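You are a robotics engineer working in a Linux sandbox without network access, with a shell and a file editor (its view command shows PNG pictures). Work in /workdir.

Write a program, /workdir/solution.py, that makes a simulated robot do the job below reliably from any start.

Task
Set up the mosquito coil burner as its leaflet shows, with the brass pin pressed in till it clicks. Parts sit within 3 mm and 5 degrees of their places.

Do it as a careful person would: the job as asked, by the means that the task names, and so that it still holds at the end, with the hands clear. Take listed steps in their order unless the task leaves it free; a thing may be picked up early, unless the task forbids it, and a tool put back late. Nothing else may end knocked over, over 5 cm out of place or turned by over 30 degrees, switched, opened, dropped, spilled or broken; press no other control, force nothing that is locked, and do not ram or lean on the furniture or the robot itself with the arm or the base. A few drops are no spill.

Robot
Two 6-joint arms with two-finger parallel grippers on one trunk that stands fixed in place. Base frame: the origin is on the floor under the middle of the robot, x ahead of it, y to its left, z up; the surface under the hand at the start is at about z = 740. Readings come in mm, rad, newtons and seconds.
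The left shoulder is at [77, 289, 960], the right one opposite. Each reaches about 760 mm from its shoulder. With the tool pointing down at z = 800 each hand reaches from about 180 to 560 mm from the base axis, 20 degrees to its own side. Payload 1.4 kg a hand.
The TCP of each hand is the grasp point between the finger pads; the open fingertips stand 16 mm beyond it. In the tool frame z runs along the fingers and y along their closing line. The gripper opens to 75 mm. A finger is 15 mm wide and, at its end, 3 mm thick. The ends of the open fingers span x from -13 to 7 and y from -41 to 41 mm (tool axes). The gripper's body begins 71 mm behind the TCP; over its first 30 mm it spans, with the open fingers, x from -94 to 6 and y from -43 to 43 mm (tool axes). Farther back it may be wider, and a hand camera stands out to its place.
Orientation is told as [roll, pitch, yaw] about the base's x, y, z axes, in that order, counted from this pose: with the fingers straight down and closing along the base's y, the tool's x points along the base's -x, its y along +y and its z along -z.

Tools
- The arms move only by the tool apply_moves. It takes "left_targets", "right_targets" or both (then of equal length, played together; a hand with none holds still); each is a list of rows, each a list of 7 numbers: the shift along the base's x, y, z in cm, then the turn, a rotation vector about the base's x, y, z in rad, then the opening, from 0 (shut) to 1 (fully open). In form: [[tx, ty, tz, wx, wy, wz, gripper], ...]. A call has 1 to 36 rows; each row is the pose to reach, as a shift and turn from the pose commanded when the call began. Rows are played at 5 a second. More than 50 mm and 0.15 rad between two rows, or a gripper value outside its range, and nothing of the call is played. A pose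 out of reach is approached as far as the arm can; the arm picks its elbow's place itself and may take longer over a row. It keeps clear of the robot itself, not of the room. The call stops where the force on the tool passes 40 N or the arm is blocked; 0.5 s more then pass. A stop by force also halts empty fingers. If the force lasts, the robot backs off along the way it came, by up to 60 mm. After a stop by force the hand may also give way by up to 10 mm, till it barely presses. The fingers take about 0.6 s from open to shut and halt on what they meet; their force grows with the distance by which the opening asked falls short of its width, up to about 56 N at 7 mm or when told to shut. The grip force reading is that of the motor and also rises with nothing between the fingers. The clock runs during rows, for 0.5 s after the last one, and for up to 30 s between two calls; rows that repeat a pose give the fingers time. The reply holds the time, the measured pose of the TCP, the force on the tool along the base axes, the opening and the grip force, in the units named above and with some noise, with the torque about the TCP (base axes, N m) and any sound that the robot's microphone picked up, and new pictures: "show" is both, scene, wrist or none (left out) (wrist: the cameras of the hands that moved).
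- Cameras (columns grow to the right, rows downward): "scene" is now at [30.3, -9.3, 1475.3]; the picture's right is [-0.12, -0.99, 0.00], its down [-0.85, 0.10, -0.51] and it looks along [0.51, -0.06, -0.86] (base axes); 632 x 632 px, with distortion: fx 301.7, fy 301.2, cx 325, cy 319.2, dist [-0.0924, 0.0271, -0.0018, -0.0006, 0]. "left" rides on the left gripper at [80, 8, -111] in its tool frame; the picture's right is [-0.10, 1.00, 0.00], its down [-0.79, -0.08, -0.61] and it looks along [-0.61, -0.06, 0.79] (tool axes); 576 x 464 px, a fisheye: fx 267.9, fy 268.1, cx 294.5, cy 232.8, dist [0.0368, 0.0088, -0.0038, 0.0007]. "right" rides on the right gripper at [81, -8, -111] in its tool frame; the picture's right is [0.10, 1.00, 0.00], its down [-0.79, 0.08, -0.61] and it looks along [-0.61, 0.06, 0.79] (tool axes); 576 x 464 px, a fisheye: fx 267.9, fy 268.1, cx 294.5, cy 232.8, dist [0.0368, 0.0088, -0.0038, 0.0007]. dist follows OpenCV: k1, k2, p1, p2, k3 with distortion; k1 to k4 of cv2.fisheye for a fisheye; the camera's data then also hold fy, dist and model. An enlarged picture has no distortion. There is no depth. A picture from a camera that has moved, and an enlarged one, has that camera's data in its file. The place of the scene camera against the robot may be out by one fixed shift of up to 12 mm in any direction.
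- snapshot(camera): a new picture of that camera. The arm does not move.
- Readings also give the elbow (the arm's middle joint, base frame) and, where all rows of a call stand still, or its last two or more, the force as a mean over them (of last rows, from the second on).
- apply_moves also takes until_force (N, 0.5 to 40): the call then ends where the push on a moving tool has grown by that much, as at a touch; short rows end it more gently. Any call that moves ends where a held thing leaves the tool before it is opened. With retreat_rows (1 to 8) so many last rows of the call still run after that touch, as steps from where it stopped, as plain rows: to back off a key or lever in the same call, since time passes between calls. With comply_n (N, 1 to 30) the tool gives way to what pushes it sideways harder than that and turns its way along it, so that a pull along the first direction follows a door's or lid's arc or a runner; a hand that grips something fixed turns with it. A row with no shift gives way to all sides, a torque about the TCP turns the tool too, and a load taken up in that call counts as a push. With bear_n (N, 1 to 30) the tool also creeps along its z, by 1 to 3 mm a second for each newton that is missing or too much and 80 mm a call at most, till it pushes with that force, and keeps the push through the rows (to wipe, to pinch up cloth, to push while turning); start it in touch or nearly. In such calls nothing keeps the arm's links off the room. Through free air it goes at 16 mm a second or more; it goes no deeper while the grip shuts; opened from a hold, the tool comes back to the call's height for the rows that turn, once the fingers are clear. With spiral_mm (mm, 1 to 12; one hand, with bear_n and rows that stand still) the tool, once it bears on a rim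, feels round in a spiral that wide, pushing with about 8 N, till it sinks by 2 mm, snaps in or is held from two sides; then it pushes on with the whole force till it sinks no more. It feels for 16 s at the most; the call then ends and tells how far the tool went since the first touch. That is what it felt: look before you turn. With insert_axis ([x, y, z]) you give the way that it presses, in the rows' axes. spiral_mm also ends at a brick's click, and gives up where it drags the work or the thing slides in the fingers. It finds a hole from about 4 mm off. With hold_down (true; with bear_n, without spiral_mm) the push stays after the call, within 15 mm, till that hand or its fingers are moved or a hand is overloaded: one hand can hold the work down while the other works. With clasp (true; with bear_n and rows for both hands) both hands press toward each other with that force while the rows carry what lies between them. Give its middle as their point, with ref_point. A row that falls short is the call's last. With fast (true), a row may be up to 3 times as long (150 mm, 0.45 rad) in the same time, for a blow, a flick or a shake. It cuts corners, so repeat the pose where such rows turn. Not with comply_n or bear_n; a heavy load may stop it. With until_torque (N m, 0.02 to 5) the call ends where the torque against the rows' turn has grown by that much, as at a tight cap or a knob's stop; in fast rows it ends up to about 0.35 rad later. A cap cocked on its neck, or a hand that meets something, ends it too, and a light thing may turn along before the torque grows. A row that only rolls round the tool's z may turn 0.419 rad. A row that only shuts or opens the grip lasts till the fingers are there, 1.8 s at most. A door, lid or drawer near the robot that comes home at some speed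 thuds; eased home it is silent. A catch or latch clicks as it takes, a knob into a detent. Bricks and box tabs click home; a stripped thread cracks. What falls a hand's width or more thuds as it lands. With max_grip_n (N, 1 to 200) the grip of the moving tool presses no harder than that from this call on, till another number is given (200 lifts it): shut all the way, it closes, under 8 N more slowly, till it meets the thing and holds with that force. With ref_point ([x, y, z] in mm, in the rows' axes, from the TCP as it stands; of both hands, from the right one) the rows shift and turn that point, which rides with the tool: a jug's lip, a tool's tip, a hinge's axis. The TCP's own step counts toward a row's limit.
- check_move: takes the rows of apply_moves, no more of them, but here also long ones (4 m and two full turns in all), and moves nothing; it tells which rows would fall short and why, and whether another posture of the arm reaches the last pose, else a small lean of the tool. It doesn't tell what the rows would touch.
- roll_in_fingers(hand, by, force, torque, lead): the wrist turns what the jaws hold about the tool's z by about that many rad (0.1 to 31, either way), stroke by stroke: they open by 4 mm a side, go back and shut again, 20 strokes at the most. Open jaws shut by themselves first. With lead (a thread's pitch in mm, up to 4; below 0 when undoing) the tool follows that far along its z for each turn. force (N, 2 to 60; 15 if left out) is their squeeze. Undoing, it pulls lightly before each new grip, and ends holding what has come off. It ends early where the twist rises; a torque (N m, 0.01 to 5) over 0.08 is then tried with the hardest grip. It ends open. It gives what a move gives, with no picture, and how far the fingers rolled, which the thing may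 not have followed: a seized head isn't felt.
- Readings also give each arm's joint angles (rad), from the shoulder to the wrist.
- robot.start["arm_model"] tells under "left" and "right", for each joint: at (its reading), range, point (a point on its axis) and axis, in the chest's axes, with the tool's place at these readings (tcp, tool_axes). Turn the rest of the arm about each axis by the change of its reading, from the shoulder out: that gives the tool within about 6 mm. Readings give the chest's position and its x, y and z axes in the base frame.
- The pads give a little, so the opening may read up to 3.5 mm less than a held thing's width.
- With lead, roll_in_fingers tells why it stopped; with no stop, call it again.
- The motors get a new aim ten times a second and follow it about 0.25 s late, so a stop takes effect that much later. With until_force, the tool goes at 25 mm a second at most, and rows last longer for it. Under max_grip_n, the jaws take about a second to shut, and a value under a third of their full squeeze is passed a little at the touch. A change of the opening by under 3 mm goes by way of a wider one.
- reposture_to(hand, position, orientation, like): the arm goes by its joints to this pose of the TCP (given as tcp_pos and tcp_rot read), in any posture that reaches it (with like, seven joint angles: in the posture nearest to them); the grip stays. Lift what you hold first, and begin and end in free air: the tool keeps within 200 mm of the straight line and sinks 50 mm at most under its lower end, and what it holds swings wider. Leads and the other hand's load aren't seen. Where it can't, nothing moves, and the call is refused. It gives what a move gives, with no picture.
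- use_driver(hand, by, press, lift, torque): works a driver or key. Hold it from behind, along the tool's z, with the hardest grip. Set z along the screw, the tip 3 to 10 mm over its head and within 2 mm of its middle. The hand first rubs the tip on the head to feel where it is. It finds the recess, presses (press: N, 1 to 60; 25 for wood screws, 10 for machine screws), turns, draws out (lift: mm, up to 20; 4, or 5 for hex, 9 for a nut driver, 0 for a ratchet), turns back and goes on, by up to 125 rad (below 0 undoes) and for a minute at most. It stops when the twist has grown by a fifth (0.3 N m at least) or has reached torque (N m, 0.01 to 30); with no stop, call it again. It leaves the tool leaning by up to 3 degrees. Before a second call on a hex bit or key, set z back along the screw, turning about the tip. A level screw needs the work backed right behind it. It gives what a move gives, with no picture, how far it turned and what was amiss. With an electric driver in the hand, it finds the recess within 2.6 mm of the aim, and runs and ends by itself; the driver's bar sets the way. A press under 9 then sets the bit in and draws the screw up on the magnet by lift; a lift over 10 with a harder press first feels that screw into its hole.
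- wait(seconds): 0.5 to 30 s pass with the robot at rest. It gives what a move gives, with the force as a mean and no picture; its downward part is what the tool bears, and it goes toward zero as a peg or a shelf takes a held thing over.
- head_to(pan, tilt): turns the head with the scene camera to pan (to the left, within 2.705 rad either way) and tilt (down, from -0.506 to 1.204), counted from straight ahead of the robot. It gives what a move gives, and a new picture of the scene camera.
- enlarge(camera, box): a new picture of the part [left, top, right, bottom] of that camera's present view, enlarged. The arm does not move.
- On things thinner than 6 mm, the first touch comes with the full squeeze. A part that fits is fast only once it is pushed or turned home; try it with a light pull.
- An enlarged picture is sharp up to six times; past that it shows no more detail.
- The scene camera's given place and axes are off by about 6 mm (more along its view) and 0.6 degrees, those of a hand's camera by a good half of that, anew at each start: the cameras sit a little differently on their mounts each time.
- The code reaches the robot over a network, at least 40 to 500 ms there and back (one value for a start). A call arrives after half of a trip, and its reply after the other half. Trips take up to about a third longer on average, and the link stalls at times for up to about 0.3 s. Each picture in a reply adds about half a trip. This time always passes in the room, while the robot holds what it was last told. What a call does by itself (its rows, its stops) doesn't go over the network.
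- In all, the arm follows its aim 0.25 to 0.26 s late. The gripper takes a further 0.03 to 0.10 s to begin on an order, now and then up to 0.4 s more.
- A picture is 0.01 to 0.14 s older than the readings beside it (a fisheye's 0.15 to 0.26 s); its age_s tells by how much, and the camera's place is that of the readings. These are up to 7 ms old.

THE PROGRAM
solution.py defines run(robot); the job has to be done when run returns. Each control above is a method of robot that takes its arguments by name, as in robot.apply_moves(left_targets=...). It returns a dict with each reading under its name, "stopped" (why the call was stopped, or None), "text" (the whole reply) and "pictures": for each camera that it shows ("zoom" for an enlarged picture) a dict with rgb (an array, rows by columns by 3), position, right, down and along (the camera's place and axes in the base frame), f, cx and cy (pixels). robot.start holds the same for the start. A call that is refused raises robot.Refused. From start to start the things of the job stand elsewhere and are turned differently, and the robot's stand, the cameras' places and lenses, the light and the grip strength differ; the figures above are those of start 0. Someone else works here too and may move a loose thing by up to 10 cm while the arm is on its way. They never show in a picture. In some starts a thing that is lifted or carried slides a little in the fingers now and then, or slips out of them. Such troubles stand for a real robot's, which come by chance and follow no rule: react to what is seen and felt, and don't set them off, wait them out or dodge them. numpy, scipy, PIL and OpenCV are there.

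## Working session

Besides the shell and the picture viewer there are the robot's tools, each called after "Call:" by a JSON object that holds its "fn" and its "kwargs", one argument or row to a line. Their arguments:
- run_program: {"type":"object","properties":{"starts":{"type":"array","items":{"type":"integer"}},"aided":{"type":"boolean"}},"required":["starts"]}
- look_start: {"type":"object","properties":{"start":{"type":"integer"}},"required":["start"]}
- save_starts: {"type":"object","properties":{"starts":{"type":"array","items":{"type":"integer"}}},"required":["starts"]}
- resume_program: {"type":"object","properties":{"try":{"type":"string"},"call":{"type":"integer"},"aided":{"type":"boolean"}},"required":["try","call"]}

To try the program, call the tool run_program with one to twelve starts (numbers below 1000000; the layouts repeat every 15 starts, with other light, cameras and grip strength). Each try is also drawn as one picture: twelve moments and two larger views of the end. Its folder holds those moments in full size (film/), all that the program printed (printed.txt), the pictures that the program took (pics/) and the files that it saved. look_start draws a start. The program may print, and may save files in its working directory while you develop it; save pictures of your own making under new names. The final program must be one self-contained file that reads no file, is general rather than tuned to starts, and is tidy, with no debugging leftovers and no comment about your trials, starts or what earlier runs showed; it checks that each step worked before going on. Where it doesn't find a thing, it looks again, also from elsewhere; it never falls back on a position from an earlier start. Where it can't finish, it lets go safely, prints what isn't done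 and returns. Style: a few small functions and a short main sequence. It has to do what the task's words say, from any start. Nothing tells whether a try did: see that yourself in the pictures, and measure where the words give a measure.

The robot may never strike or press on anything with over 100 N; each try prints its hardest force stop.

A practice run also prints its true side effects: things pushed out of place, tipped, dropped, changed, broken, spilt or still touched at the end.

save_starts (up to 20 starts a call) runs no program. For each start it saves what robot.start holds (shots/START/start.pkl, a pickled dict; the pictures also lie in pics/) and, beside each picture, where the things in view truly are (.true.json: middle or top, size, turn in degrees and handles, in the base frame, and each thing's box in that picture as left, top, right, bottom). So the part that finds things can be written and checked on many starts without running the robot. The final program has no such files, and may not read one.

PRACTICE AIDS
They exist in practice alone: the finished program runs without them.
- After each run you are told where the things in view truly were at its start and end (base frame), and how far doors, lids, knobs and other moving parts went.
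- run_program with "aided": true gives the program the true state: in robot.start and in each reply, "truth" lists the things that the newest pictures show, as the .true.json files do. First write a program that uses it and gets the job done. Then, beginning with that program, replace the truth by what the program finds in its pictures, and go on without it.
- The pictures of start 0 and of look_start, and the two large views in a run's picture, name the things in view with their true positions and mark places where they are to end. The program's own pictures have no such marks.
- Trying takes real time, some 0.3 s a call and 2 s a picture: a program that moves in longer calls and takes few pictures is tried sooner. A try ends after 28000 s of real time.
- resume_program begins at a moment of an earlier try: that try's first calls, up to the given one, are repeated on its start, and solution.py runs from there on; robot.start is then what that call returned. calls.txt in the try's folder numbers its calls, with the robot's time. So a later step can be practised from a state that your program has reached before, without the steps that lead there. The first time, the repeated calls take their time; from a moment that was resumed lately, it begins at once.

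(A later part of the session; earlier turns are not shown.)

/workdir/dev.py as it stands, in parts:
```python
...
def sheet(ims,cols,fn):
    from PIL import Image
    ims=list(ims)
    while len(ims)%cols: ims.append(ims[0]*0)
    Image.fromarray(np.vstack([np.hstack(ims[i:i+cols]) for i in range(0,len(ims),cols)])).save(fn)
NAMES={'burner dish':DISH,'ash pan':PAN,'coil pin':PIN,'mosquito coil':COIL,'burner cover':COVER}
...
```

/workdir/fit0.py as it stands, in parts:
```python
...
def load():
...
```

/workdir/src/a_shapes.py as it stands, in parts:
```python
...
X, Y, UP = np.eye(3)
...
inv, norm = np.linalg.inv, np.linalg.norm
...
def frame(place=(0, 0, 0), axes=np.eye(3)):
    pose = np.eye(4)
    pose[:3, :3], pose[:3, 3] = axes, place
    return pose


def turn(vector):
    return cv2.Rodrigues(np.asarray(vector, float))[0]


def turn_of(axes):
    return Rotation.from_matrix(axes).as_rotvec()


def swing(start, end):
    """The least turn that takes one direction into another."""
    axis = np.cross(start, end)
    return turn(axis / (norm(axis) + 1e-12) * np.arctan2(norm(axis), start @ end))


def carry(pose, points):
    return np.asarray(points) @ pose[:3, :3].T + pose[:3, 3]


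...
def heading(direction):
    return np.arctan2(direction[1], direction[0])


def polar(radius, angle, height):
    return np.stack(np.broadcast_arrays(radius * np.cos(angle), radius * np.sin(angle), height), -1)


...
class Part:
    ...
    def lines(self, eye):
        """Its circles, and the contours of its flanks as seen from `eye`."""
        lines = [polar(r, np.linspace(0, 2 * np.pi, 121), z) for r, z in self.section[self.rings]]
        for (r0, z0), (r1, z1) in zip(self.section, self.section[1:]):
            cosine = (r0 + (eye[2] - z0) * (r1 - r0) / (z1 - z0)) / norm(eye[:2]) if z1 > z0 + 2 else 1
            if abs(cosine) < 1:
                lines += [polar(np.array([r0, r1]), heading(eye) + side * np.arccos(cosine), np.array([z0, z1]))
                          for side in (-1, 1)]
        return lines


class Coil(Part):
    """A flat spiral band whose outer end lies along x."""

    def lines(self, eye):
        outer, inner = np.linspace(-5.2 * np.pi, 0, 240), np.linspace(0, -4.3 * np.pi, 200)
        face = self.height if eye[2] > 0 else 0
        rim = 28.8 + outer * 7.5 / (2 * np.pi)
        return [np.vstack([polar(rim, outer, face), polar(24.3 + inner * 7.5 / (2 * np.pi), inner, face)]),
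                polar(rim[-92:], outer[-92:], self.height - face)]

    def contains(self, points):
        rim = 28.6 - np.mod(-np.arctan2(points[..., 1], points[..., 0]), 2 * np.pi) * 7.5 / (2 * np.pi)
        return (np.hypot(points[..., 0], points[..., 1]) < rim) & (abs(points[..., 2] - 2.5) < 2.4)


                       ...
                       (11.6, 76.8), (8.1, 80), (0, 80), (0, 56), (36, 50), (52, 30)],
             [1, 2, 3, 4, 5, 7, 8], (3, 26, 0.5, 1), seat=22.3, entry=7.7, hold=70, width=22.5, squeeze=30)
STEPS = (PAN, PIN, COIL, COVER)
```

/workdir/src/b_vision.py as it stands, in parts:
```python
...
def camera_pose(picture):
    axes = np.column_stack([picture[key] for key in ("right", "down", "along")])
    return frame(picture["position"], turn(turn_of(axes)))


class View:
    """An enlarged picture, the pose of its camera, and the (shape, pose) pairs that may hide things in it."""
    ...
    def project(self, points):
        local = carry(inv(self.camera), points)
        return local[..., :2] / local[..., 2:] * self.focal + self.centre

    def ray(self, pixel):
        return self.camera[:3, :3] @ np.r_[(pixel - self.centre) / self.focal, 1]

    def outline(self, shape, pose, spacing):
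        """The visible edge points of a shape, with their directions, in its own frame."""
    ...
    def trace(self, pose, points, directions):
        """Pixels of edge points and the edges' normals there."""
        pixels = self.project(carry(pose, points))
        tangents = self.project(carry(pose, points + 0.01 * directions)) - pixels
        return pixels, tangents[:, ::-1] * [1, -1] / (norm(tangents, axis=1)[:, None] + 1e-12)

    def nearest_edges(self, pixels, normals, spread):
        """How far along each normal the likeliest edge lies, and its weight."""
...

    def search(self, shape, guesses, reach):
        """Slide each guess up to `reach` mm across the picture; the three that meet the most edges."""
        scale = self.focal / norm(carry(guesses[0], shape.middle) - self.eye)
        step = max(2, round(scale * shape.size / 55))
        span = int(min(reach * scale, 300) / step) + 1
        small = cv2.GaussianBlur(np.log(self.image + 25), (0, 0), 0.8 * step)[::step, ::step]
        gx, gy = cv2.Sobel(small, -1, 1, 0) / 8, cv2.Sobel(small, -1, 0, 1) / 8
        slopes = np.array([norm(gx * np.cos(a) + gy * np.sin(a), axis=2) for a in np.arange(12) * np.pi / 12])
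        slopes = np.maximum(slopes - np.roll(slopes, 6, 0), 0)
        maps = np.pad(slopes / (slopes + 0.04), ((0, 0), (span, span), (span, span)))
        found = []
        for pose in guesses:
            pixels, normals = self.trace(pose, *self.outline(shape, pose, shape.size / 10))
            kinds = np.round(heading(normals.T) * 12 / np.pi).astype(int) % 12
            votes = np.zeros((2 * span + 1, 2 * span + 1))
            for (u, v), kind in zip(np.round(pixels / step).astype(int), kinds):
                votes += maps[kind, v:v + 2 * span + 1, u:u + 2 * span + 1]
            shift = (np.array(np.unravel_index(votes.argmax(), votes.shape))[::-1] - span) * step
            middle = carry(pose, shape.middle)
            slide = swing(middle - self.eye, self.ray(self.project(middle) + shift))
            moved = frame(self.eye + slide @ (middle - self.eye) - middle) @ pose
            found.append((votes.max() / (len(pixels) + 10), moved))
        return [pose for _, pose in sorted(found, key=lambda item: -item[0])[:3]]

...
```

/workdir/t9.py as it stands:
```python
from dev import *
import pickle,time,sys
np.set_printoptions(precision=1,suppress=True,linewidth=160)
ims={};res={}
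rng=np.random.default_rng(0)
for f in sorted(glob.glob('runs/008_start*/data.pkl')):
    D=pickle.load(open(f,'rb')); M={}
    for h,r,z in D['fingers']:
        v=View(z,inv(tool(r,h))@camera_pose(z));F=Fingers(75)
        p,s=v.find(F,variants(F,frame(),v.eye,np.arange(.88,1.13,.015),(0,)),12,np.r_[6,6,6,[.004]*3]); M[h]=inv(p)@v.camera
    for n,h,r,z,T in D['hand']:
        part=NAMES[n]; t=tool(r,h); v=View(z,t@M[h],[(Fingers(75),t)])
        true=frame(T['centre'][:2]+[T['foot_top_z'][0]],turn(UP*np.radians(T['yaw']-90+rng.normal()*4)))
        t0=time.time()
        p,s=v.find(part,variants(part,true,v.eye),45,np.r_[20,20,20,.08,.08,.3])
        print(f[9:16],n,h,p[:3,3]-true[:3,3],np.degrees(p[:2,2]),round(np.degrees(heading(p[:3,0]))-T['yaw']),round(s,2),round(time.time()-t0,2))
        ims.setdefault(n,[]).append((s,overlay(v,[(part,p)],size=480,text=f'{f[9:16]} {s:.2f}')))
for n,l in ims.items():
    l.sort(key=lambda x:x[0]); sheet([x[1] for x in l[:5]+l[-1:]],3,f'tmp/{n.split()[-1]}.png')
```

View /workdir/tmp/dish.png

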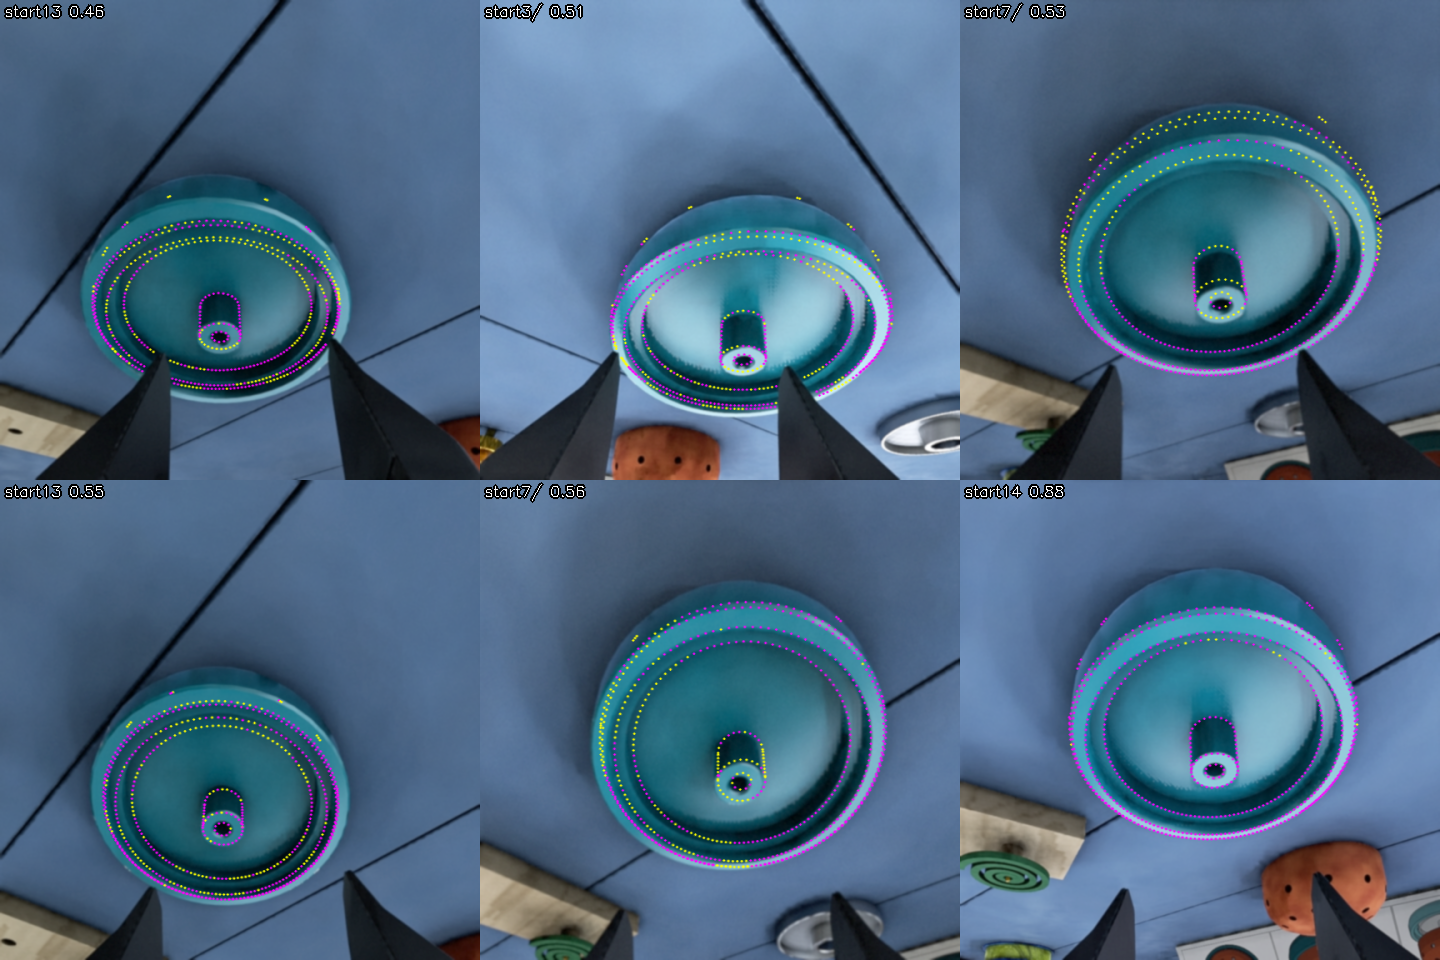

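View /workdir/tmp/cover.png

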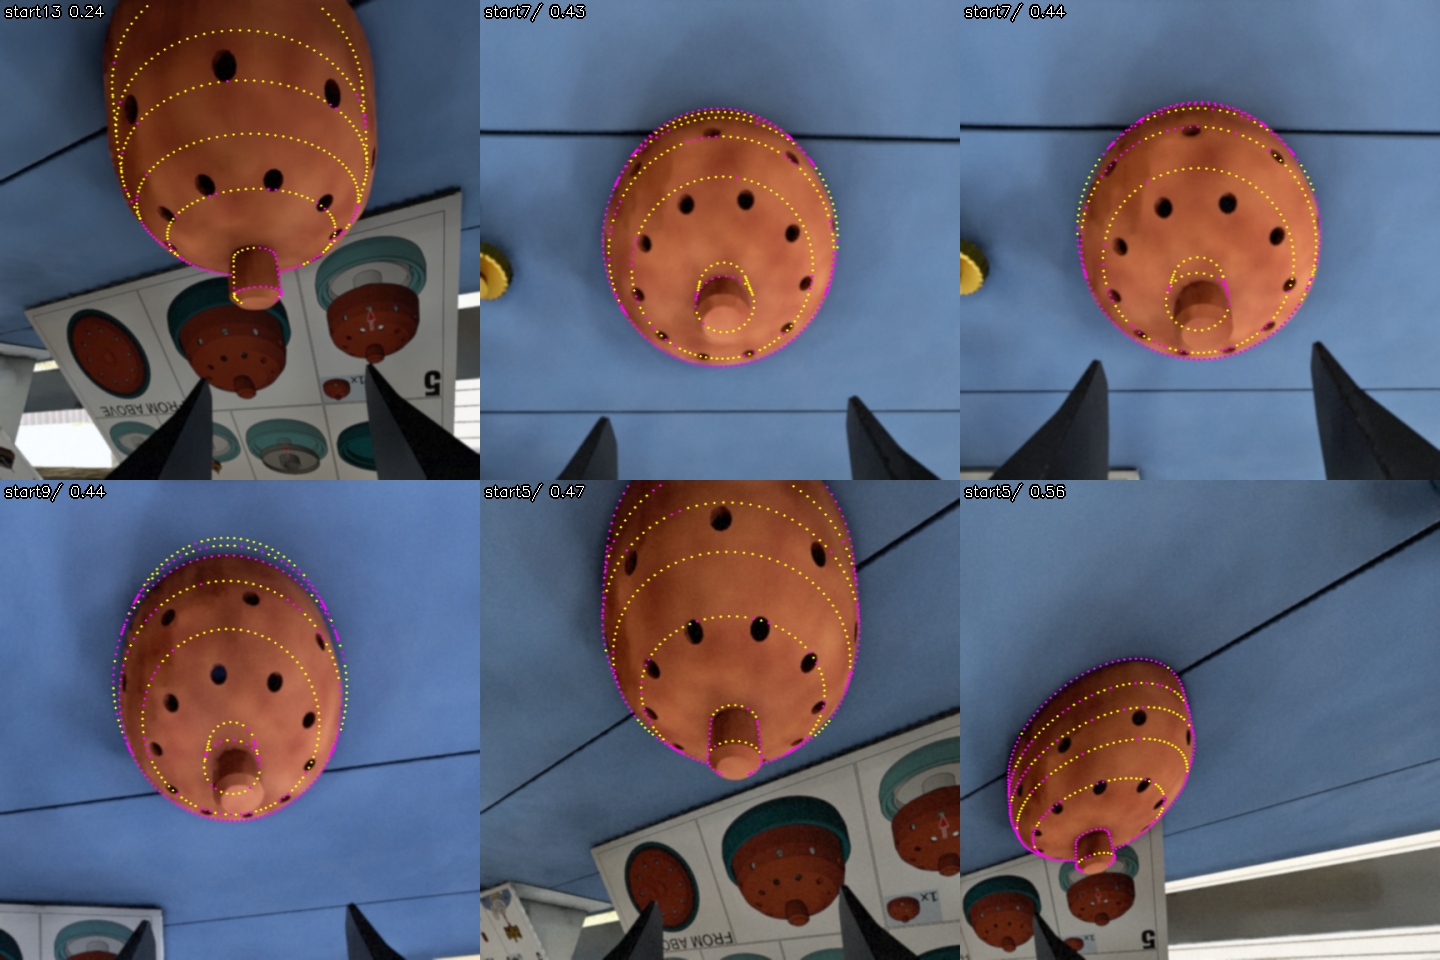

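View /workdir/tmp/pan.png

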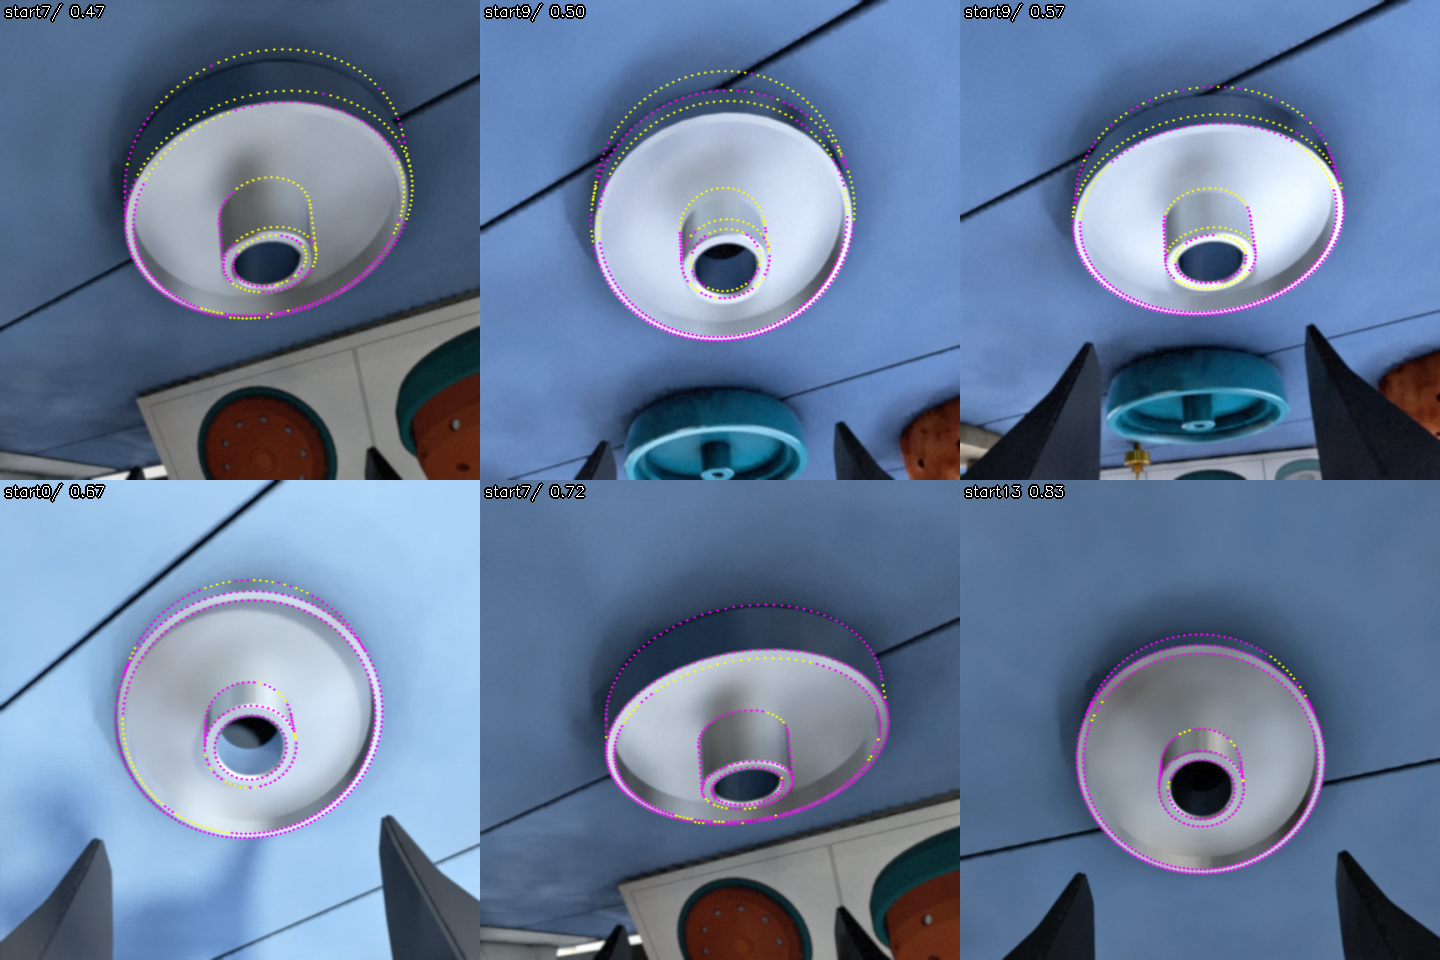

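```bash
cd /workdir; python3 - <<'E'
s=open('src/a_shapes.py').read()
a=s.index('        """Its circles, and'); b=s.index("class Coil")
s=s[:a]+'''        """Its circles, and the contours of its flanks as seen from `eye`."""
        (r, z), (dr, dz) = self.section.T, np.diff(self.section, axis=0).T
        grazing = np.arccos(np.clip((r[:-1] + (eye[2] - z[:-1]) * dr / (dz + 1e-9)) / norm(eye[:2]), -1, 1))
        lines = [polar(r[i], np.linspace(0, 2 * np.pi, 121), z[i]) for i in self.rings]
        for i, side in product(np.flatnonzero(dz >= 0), (-1, 1)):
            if 0 < grazing[i] < np.pi and dz[i] > 2:
                lines.append(polar(r[i:i + 2], heading(eye) + side * grazing[i], z[i:i + 2]))
            if i and i not in self.rings and dz[i - 1] >= 0 and r[i] * (grazing[i] - grazing[i - 1]) > 1:
                lines.append(polar(r[i], heading(eye) + side * np.linspace(grazing[i - 1], grazing[i], 40), z[i]))
        return lines


'''+s[b:]
s=s.replace("[1, 2, 3, 4, 5, 7, 8], (3, 26","[1, 7], (3, 26")
open('src/a_shapes.py','w').write(s)
s=open('src/b_vision.py').read()
a=s.index('    def search(')
s=s[:a]+'''    def slope_maps(self, step, margin):
        """Edge strength at every `step`-th pixel, for each of twelve directions."""
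        small = cv2.GaussianBlur(np.log(self.image + 25), (0, 0), 0.8 * step)[::step, ::step]
        gx, gy = cv2.Sobel(small, -1, 1, 0) / 8, cv2.Sobel(small, -1, 0, 1) / 8
        slopes = np.array([norm(gx * np.cos(a) + gy * np.sin(a), axis=2) for a in np.arange(12) * np.pi / 12])
        slopes = np.maximum(slopes - np.roll(slopes, 6, 0), 0).astype(np.float32)
        return np.pad(slopes / (slopes + 0.04), ((0, 0), (margin, margin), (margin, margin)))

    def variants(self, shape, pose, depth, tip):
        """A pose brought up to `depth` mm nearer and farther, and tipped by up to `tip` rad."""
        middle = carry(pose, shape.middle)
        sight = middle - self.eye
        across = np.cross(sight, pose[:3, 2]) / norm(np.cross(sight, pose[:3, 2]))
        depths, tips, rolls = (np.arange(-int(limit / step), int(limit / step) + 1) * step
                               for limit, step in ((depth / norm(sight), 0.02), (tip, 0.035), (tip, 0.06)))
        return [frame(middle + d * sight, turn(t * across + r * sight / norm(sight))) @ frame(-middle) @ pose
                for d, t, r in product(depths, tips, rolls)]

    def search(self, shape, guesses, doubt):
        """Slide variants of each guess across the picture; the likeliest poses, each with its edges."""
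        reach, depth, tip = doubt
        scale = self.focal / norm(carry(guesses[0], shape.middle) - self.eye)
        step = max(2, round(scale * shape.size / 55))
        span = int(min(reach * scale, 300) / step) + 1
        maps, width, found = self.slope_maps(step, span), 2 * span + 1, []
        for guess in guesses:
            edges = self.outline(shape, guess, shape.size / 12)
            for pose in self.variants(shape, guess, depth, tip):
                pixels, normals = self.trace(pose, *edges)
                cells = np.round(np.clip(pixels, 0, len(self.image) - step) / step).astype(int)
                votes = np.zeros((width, width), np.float32)
                for (u, v), kind in zip(cells, np.round(heading(normals.T) * 12 / np.pi).astype(int) % 12):
                    votes += maps[kind, v:v + width, u:u + width]
                shift = (np.array(np.unravel_index(votes.argmax(), votes.shape))[::-1] - span) * step
                middle = carry(pose, shape.middle)
                sight = swing(middle - self.eye, self.ray(self.project(middle) + shift)) @ (middle - self.eye)
                found.append((votes.max() / (len(pixels) + 10), frame(self.eye + sight - middle) @ pose, edges))
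        return [item[1:] for item in sorted(found, key=lambda item: -item[0])[:10]]

    def refine(self, shape, pose, edges, spreads, slack):
        """Pull a pose onto the edges in the picture; `slack` says how freely it shifts (mm) and turns (rad).

        Returns the pose and the share of its edges that the picture bears out.
        """
        if len(edges[0]) < 15:
            return pose, 0.0
        start, stiffness = pose, np.diag(50 / np.square(slack))
        for spread in spreads:
            pixels, normals = self.trace(pose, *edges)
            miss, weight = self.nearest_edges(pixels, normals, spread)
            world, middle = carry(pose, edges[0]), carry(pose, shape.middle)
            pull = np.stack([((self.project(world + 0.01 * axis) - pixels) * normals).sum(1) * 100
                             for axis in (X, Y, UP)], 1)
            rows = np.hstack([pull, np.cross(world - middle, pull)])
            drift = np.r_[middle - carry(start, shape.middle), turn_of(pose[:3, :3] @ start[:3, :3].T)]
            trusted = rows.T * weight * 3000 / len(weight)
            step = np.linalg.solve(trusted @ rows + stiffness, trusted @ miss - stiffness @ drift)
            pose = frame(middle + step[:3], turn(step[3:])) @ frame(-middle) @ pose
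        return pose, weight.mean()

    def find(self, shape, guesses, doubt, slack=(20, 20, 20, 0.1, 0.1, 0.2)):
        """The best pose of a shape near the guesses, and its score.

        `doubt` is how far off they may be: across the view (mm), along it (mm) and in tilt (rad).
        """
        fits = [self.refine(shape, pose, edges, (5, 4, 3, 3, 2, 2, 1.5), slack)
                for pose, edges in self.search(shape, guesses, doubt)]
        pose, score = max(fits, key=lambda fit: fit[1])
        for spreads in ((3, 2.5, 2, 2), (1.5,) * 5):
            pose, score = self.refine(shape, pose, self.outline(shape, pose, shape.size / 40), spreads, slack)
        return pose, score
'''
open('src/b_vision.py','w').write(s)
s=open('t9.py').read()
s=s.replace("variants(F,frame(),v.eye,np.arange(.88,1.13,.015),(0,)),12,","[frame()],(12,20,0),").replace("variants(part,true,v.eye),45,np.r_[20,20,20,.08,.08,.3]","[true],(45,28,.125)")
s=s.replace("print(f[9:16]","res.setdefault(n,[]).append(round(s,2));0 and print(f[9:16]")+"\nfor n in res:print(n,sorted(res[n]))\n"
open('t9.py','w').write(s)
E
time python3 t9.py
```

```text
ash pan [np.float64(0.46), np.float64(0.47), np.float64(0.5), np.float64(0.56), np.float64(0.68), np.float64(0.74), np.float64(0.75), np.float64(0.75), np.float64(0.76), np.float64(0.76), np.float64(0.77), np.float64(0.77), np.float64(0.79), np.float64(0.79), np.float64(0.79), np.float64(0.8), np.float64(0.8), np.float64(0.8), np.float64(0.81), np.float64(0.82), np.float64(0.82), np.float64(0.82), np.float64(0.82), np.float64(0.84)]
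burner cover [np.float64(0.39), np.float64(0.4), np.float64(0.46), np.float64(0.66), np.float64(0.76), np.float64(0.76), np.float64(0.76), np.float64(0.78), np.float64(0.78), np.float64(0.79), np.float64(0.8), np.float64(0.8), np.float64(0.8), np.float64(0.81), np.float64(0.82), np.float64(0.82), np.float64(0.83), np.float64(0.83), np.float64(0.84), np.float64(0.84), np.float64(0.84), np.float64(0.85), np.float64(0.85), np.float64(0.86)]
burner dish [np.float64(0.48), np.float64(0.48), np.float64(0.51), np.float64(0.51), np.float64(0.56), np.float64(0.65), np.float64(0.81), np.float64(0.81), np.float64(0.82), np.float64(0.82), np.float64(0.82), np.float64(0.82), np.float64(0.82), np.float64(0.83), np.float64(0.83), np.float64(0.83), np.float64(0.84), np.float64(0.85), np.float64(0.85), np.float64(0.85), np.float64(0.86), np.float64(0.86), np.float64(0.86), np.float64(0.86)]
coil pin [np.float64(0.71), np.float64(0.72), np.float64(0.76), np.float64(0.76), np.float64(0.76), np.float64(0.77), np.float64(0.78), np.float64(0.78), np.float64(0.79), np.float64(0.79), np.float64(0.79), np.float64(0.8), np.float64(0.8), np.float64(0.81), np.float64(0.81), np.float64(0.82), np.float64(0.83), np.float64(0.83), np.float64(0.85), np.float64(0.85), np.float64(0.85), np.float64(0.85), np.float64(0.87), np.float64(0.88)]
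mosquito coil [np.float64(0.84), np.float64(0.86), np.float64(0.86), np.float64(0.87), np.float64(0.87), np.float64(0.87), np.float64(0.88), np.float64(0.88), np.float64(0.88), np.float64(0.88), np.float64(0.89), np.float64(0.89), np.float64(0.89), np.float64(0.89), np.float64(0.9), np.float64(0.9), np.float64(0.9), np.float64(0.9), np.float64(0.9), np.float64(0.9), np.float64(0.9), np.float64(0.9), np.float64(0.9), np.float64(0.9)]
real	1m38.516s
user	1m38.560s
sys	0m0.256s
```

```bash
cd /workdir; python3 - <<'E'
import pickle,glob
for f in sorted(glob.glob('runs/008_start*/data.pkl')):
    D=pickle.load(open(f,'rb'))
    print(f,[t['size'] for t in sorted(D['truth'],key=lambda t:t['name']) if 'drag' not in t['name']])
E
```

```text
runs/008_start0/data.pkl [[94.0, 94.0, 20.0], [110.0, 110.0, 80.0], [126.0, 126.0, 33.0], [26.0, 26.0, 43.0], [70.0, 150.0, 43.0], [54.0, 51.0, 5.0]]
runs/008_start1/data.pkl [[94.0, 94.0, 20.0], [110.0, 110.0, 80.0], [126.0, 126.0, 33.0], [26.0, 26.0, 43.0], [70.0, 150.0, 43.0], [54.0, 51.0, 5.0]]
runs/008_start10/data.pkl [[94.0, 94.0, 20.0], [110.0, 110.0, 80.0], [126.0, 126.0, 33.0], [26.0, 26.0, 43.0], [54.0, 51.0, 5.0]]
runs/008_start13/data.pkl [[94.0, 94.0, 20.0], [110.0, 110.0, 80.0], [126.0, 126.0, 33.0], [26.0, 26.0, 43.0], [70.0, 150.0, 43.0], [54.0, 51.0, 5.0]]
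runs/008_start14/data.pkl [[94.0, 94.0, 20.0], [110.0, 110.0, 80.0], [126.0, 126.0, 33.0], [26.0, 26.0, 43.0], [54.0, 51.0, 5.0]]
runs/008_start2/data.pkl [[94.0, 94.0, 20.0], [110.0, 110.0, 80.0], [126.0, 126.0, 33.0], [26.0, 26.0, 43.0], [54.0, 51.0, 5.0]]
runs/008_start3/data.pkl [[94.0, 94.0, 20.0], [110.0, 110.0, 80.0], [126.0, 126.0, 33.0], [26.0, 26.0, 43.0], [70.0, 150.0, 43.0], [54.0, 51.0, 5.0]]
runs/008_start5/data.pkl [[94.0, 94.0, 20.0], [110.0, 110.0, 80.0], [126.0, 126.0, 33.0], [26.0, 26.0, 43.0], [70.0, 150.0, 43.0], [54.0, 51.0, 5.0]]
runs/008_start6/data.pkl [[94.0, 94.0, 20.0], [110.0, 110.0, 80.0], [126.0, 126.0, 33.0], [26.0, 26.0, 43.0], [54.0, 51.0, 5.0], [115.0, 90.0, 22.0]]
runs/008_start7/data.pkl [[94.0, 94.0, 20.0], [110.0, 110.0, 80.0], [126.0, 126.0, 33.0], [26.0, 26.0, 43.0], [54.0, 51.0, 5.0], [115.0, 90.0, 22.0]]
runs/008_start8/data.pkl [[94.0, 94.0, 20.0], [110.0, 110.0, 80.0], [126.0, 126.0, 33.0], [26.0, 26.0, 43.0], [54.0, 51.0, 5.0]]
runs/008_start9/data.pkl [[94.0, 94.0, 20.0], [110.0, 110.0, 80.0], [126.0, 126.0, 33.0], [26.0, 26.0, 43.0], [54.0, 51.0, 5.0], [115.0, 90.0, 22.0]]
```

View /workdir/tmp/dish.png

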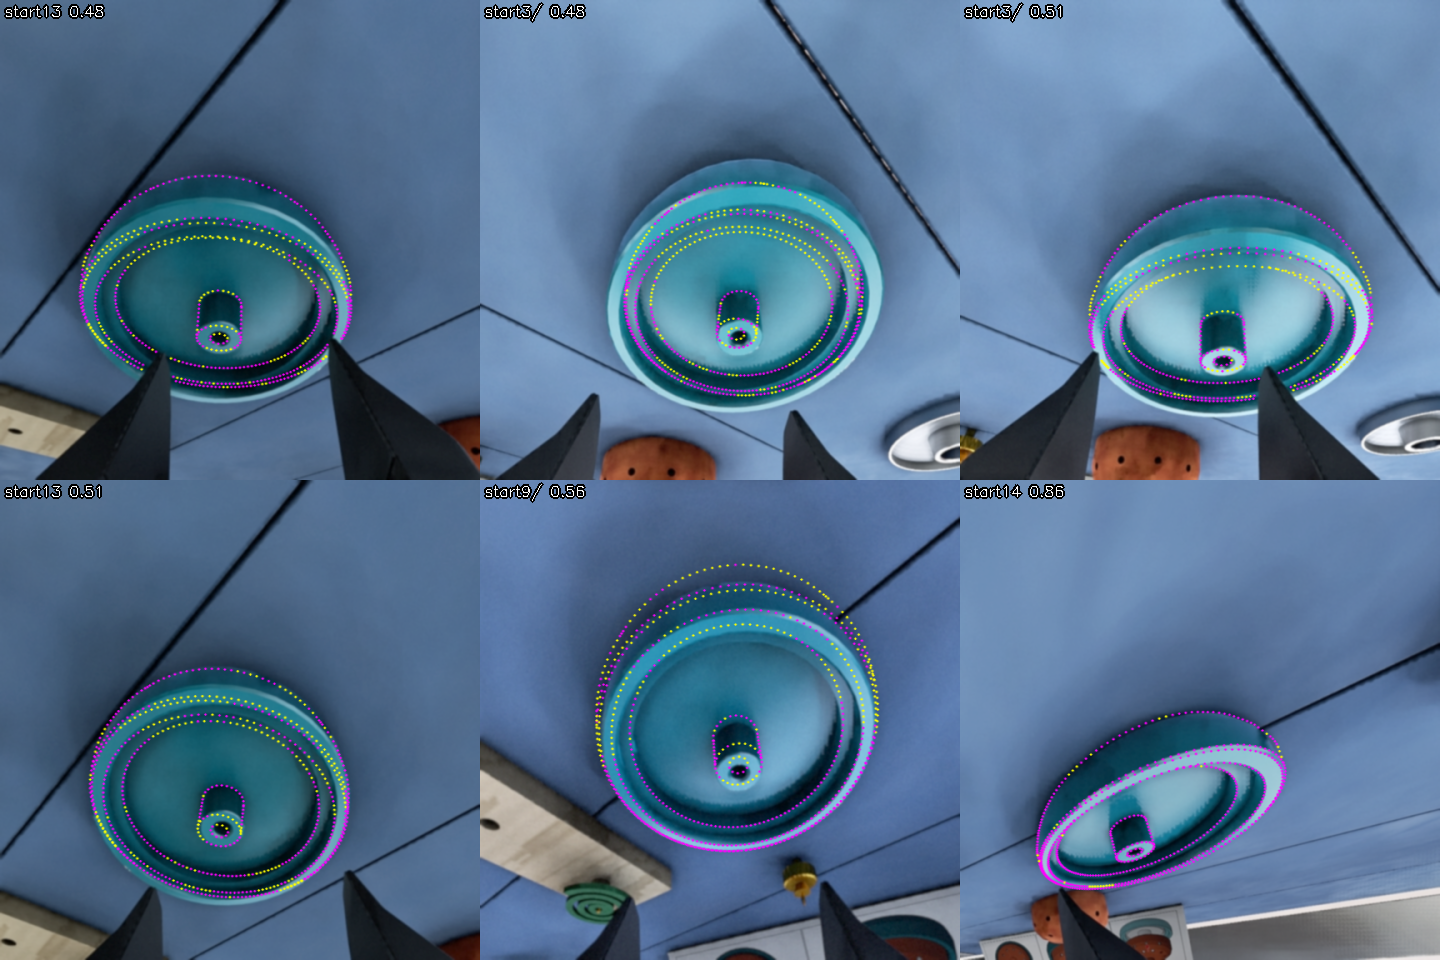

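View /workdir/tmp/cover.png

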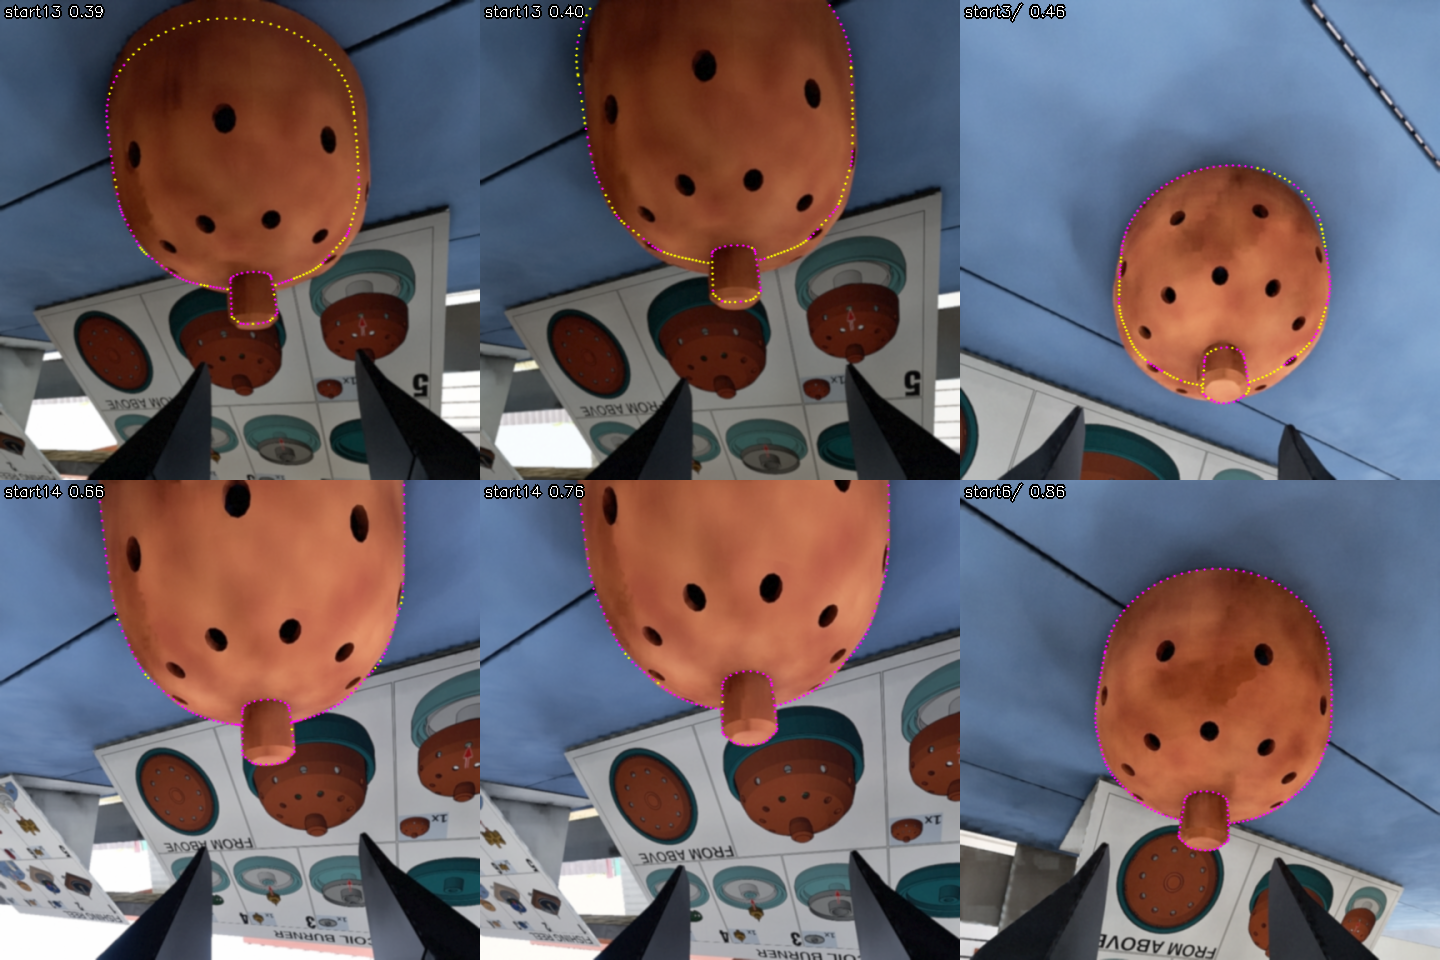

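```bash
cd /workdir; python3 - <<'E'
s=open('src/b_vision.py').read()
s=s.replace('''                sight = swing(middle - self.eye, self.ray(self.project(middle) + shift)) @ (middle - self.eye)
                found.append((votes.max() / (len(pixels) + 10), frame(self.eye + sight - middle) @ pose, edges))
''','''                slide = swing(middle - self.eye, self.ray(self.project(middle) + shift))
                found.append((votes.max() / (len(pixels) + 10), frame(self.eye, slide) @ frame(-self.eye) @ pose,
                              edges, guess))
''')
s=s.replace("the likeliest poses, each with its edges.","the likeliest (pose, edges, guess) triples.")
s=s.replace('''        fits = [self.refine(shape, pose, edges, (5, 4, 3, 3, 2, 2, 1.5), slack)
                for pose, edges in self.search(shape, guesses, doubt)]
''','''        reach, depth, tip = doubt
        found = self.search(shape, guesses, doubt)
        if reach > 20:
            pose, _, guess = found[0]
            sight, before = carry(pose, shape.middle) - self.eye, carry(guess, shape.middle) - self.eye
            centred = frame(sight * norm(before) / norm(sight) - before) @ guess
            found += self.search(shape, [centred], (15, depth, tip))
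        fits = [self.refine(shape, pose, edges, (5, 4, 3, 3, 2, 2, 1.5), slack) for pose, edges, _ in found]
''').replace("-item[0])[:10]","-item[0])[:8]")
open('src/b_vision.py','w').write(s)
s=open('t9.py').read()
s=s.replace("append(round(s,2))","append(round(float(s),2))").replace("true=frame(T['centre'][:2]+[T['foot_top_z'][0]],","true=frame(T['centre'][:2]+[T['foot_top_z'][0]]+rng.normal(size=3)*[8,8,0],").replace("(45,28,.125)","(50,36,.145)")
open('t9.py','w').write(s)
E
time python3 t9.py
```

```text
ash pan [0.7, 0.72, 0.72, 0.74, 0.75, 0.75, 0.76, 0.76, 0.77, 0.77, 0.79, 0.79, 0.79, 0.79, 0.8, 0.8, 0.8, 0.8, 0.81, 0.82, 0.82, 0.82, 0.82, 0.84]
burner cover [0.62, 0.75, 0.76, 0.78, 0.78, 0.78, 0.79, 0.79, 0.8, 0.8, 0.81, 0.81, 0.82, 0.83, 0.83, 0.83, 0.83, 0.83, 0.84, 0.84, 0.84, 0.84, 0.85, 0.86]
burner dish [0.81, 0.82, 0.82, 0.82, 0.82, 0.82, 0.82, 0.82, 0.83, 0.83, 0.84, 0.84, 0.84, 0.84, 0.85, 0.85, 0.85, 0.85, 0.85, 0.86, 0.86, 0.86, 0.86, 0.88]
coil pin [0.72, 0.72, 0.75, 0.75, 0.75, 0.77, 0.78, 0.78, 0.79, 0.79, 0.79, 0.8, 0.81, 0.81, 0.81, 0.82, 0.82, 0.83, 0.85, 0.85, 0.85, 0.85, 0.87, 0.88]
mosquito coil [0.84, 0.85, 0.86, 0.87, 0.87, 0.87, 0.88, 0.88, 0.89, 0.89, 0.89, 0.89, 0.89, 0.89, 0.89, 0.9, 0.9, 0.9, 0.9, 0.9, 0.9, 0.9, 0.9, 0.91]
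real	4m20.632s
user	4m18.479s
sys	0m0.406s
```

```bash
cd /workdir; ls src; cat > t10.py <<'E'
from dev import *
import pickle
np.set_printoptions(precision=2,suppress=True,linewidth=160)
ims=[]
for f in sorted(glob.glob('runs/008_start*/data.pkl')):
    D=pickle.load(open(f,'rb')); z=D['over']; ims.append(cv2.resize(z['rgb'][100:520],None,fx=.8,fy=.8,interpolation=cv2.INTER_AREA))
    v=View(z,camera_pose(z)); hsv=cv2.cvtColor(v.image/255,cv2.COLOR_RGB2HSV)
    print(f[9:16],end=' ')
    for t in D['truth']:
        if t['name'] in NAMES:
            p=NAMES[t['name']]; u=v.project(np.array(t['centre']))
            print(p.name,np.round(u),end=' ')
    print(z['f'],z['rgb'].shape)
sheet(ims,3,'tmp/a.png')
E
python3 t10.py
```

```text
a_shapes.py
b_vision.py
start0/ dish [383. 278.] ash pan [256. 356.] coil [479. 271.] cover [258. 227.] pin [420. 384.] 483.3 (632, 632, 3)
start1/ dish [310. 336.] ash pan [384. 241.] coil [506. 272.] cover [286. 230.] pin [384. 338.] 483.4 (632, 632, 3)
start10 dish [333. 324.] ash pan [200. 269.] coil [484. 243.] cover [363. 225.] pin [437. 336.] 482.9 (632, 632, 3)
start13 dish [315. 324.] ash pan [200. 283.] coil [430. 289.] cover [293. 185.] pin [464. 239.] 483.1 (632, 632, 3)
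start14 dish [312. 283.] ash pan [185. 282.] coil [405. 282.] cover [321. 191.] pin [469. 370.] 481.7 (632, 632, 3)
start2/ dish [342. 329.] ash pan [224. 344.] coil [414. 221.] cover [235. 230.] pin [274. 283.] 483.4 (632, 632, 3)
start3/ dish [386. 343.] ash pan [252. 353.] coil [485. 266.] cover [341. 244.] pin [421. 219.] 483.5 (632, 632, 3)
start5/ dish [351. 310.] ash pan [208. 242.] coil [476. 252.] cover [321. 219.] pin [456. 392.] 482.9 (632, 632, 3)
start6/ dish [277. 334.] ash pan [130. 288.] coil [356. 278.] cover [355. 208.] pin [440. 280.] 483.7 (632, 632, 3)
start7/ dish [285. 310.] ash pan [309. 221.] coil [396. 282.] cover [125. 267.] pin [195. 269.] 483.1 (632, 632, 3)
start8/ dish [302. 325.] ash pan [179. 322.] coil [412. 297.] cover [191. 217.] pin [281. 251.] 483.2 (632, 632, 3)
start9/ dish [301. 290.] ash pan [198. 362.] coil [384. 272.] cover [157. 237.] pin [319. 233.] 483.3 (632, 632, 3)
```

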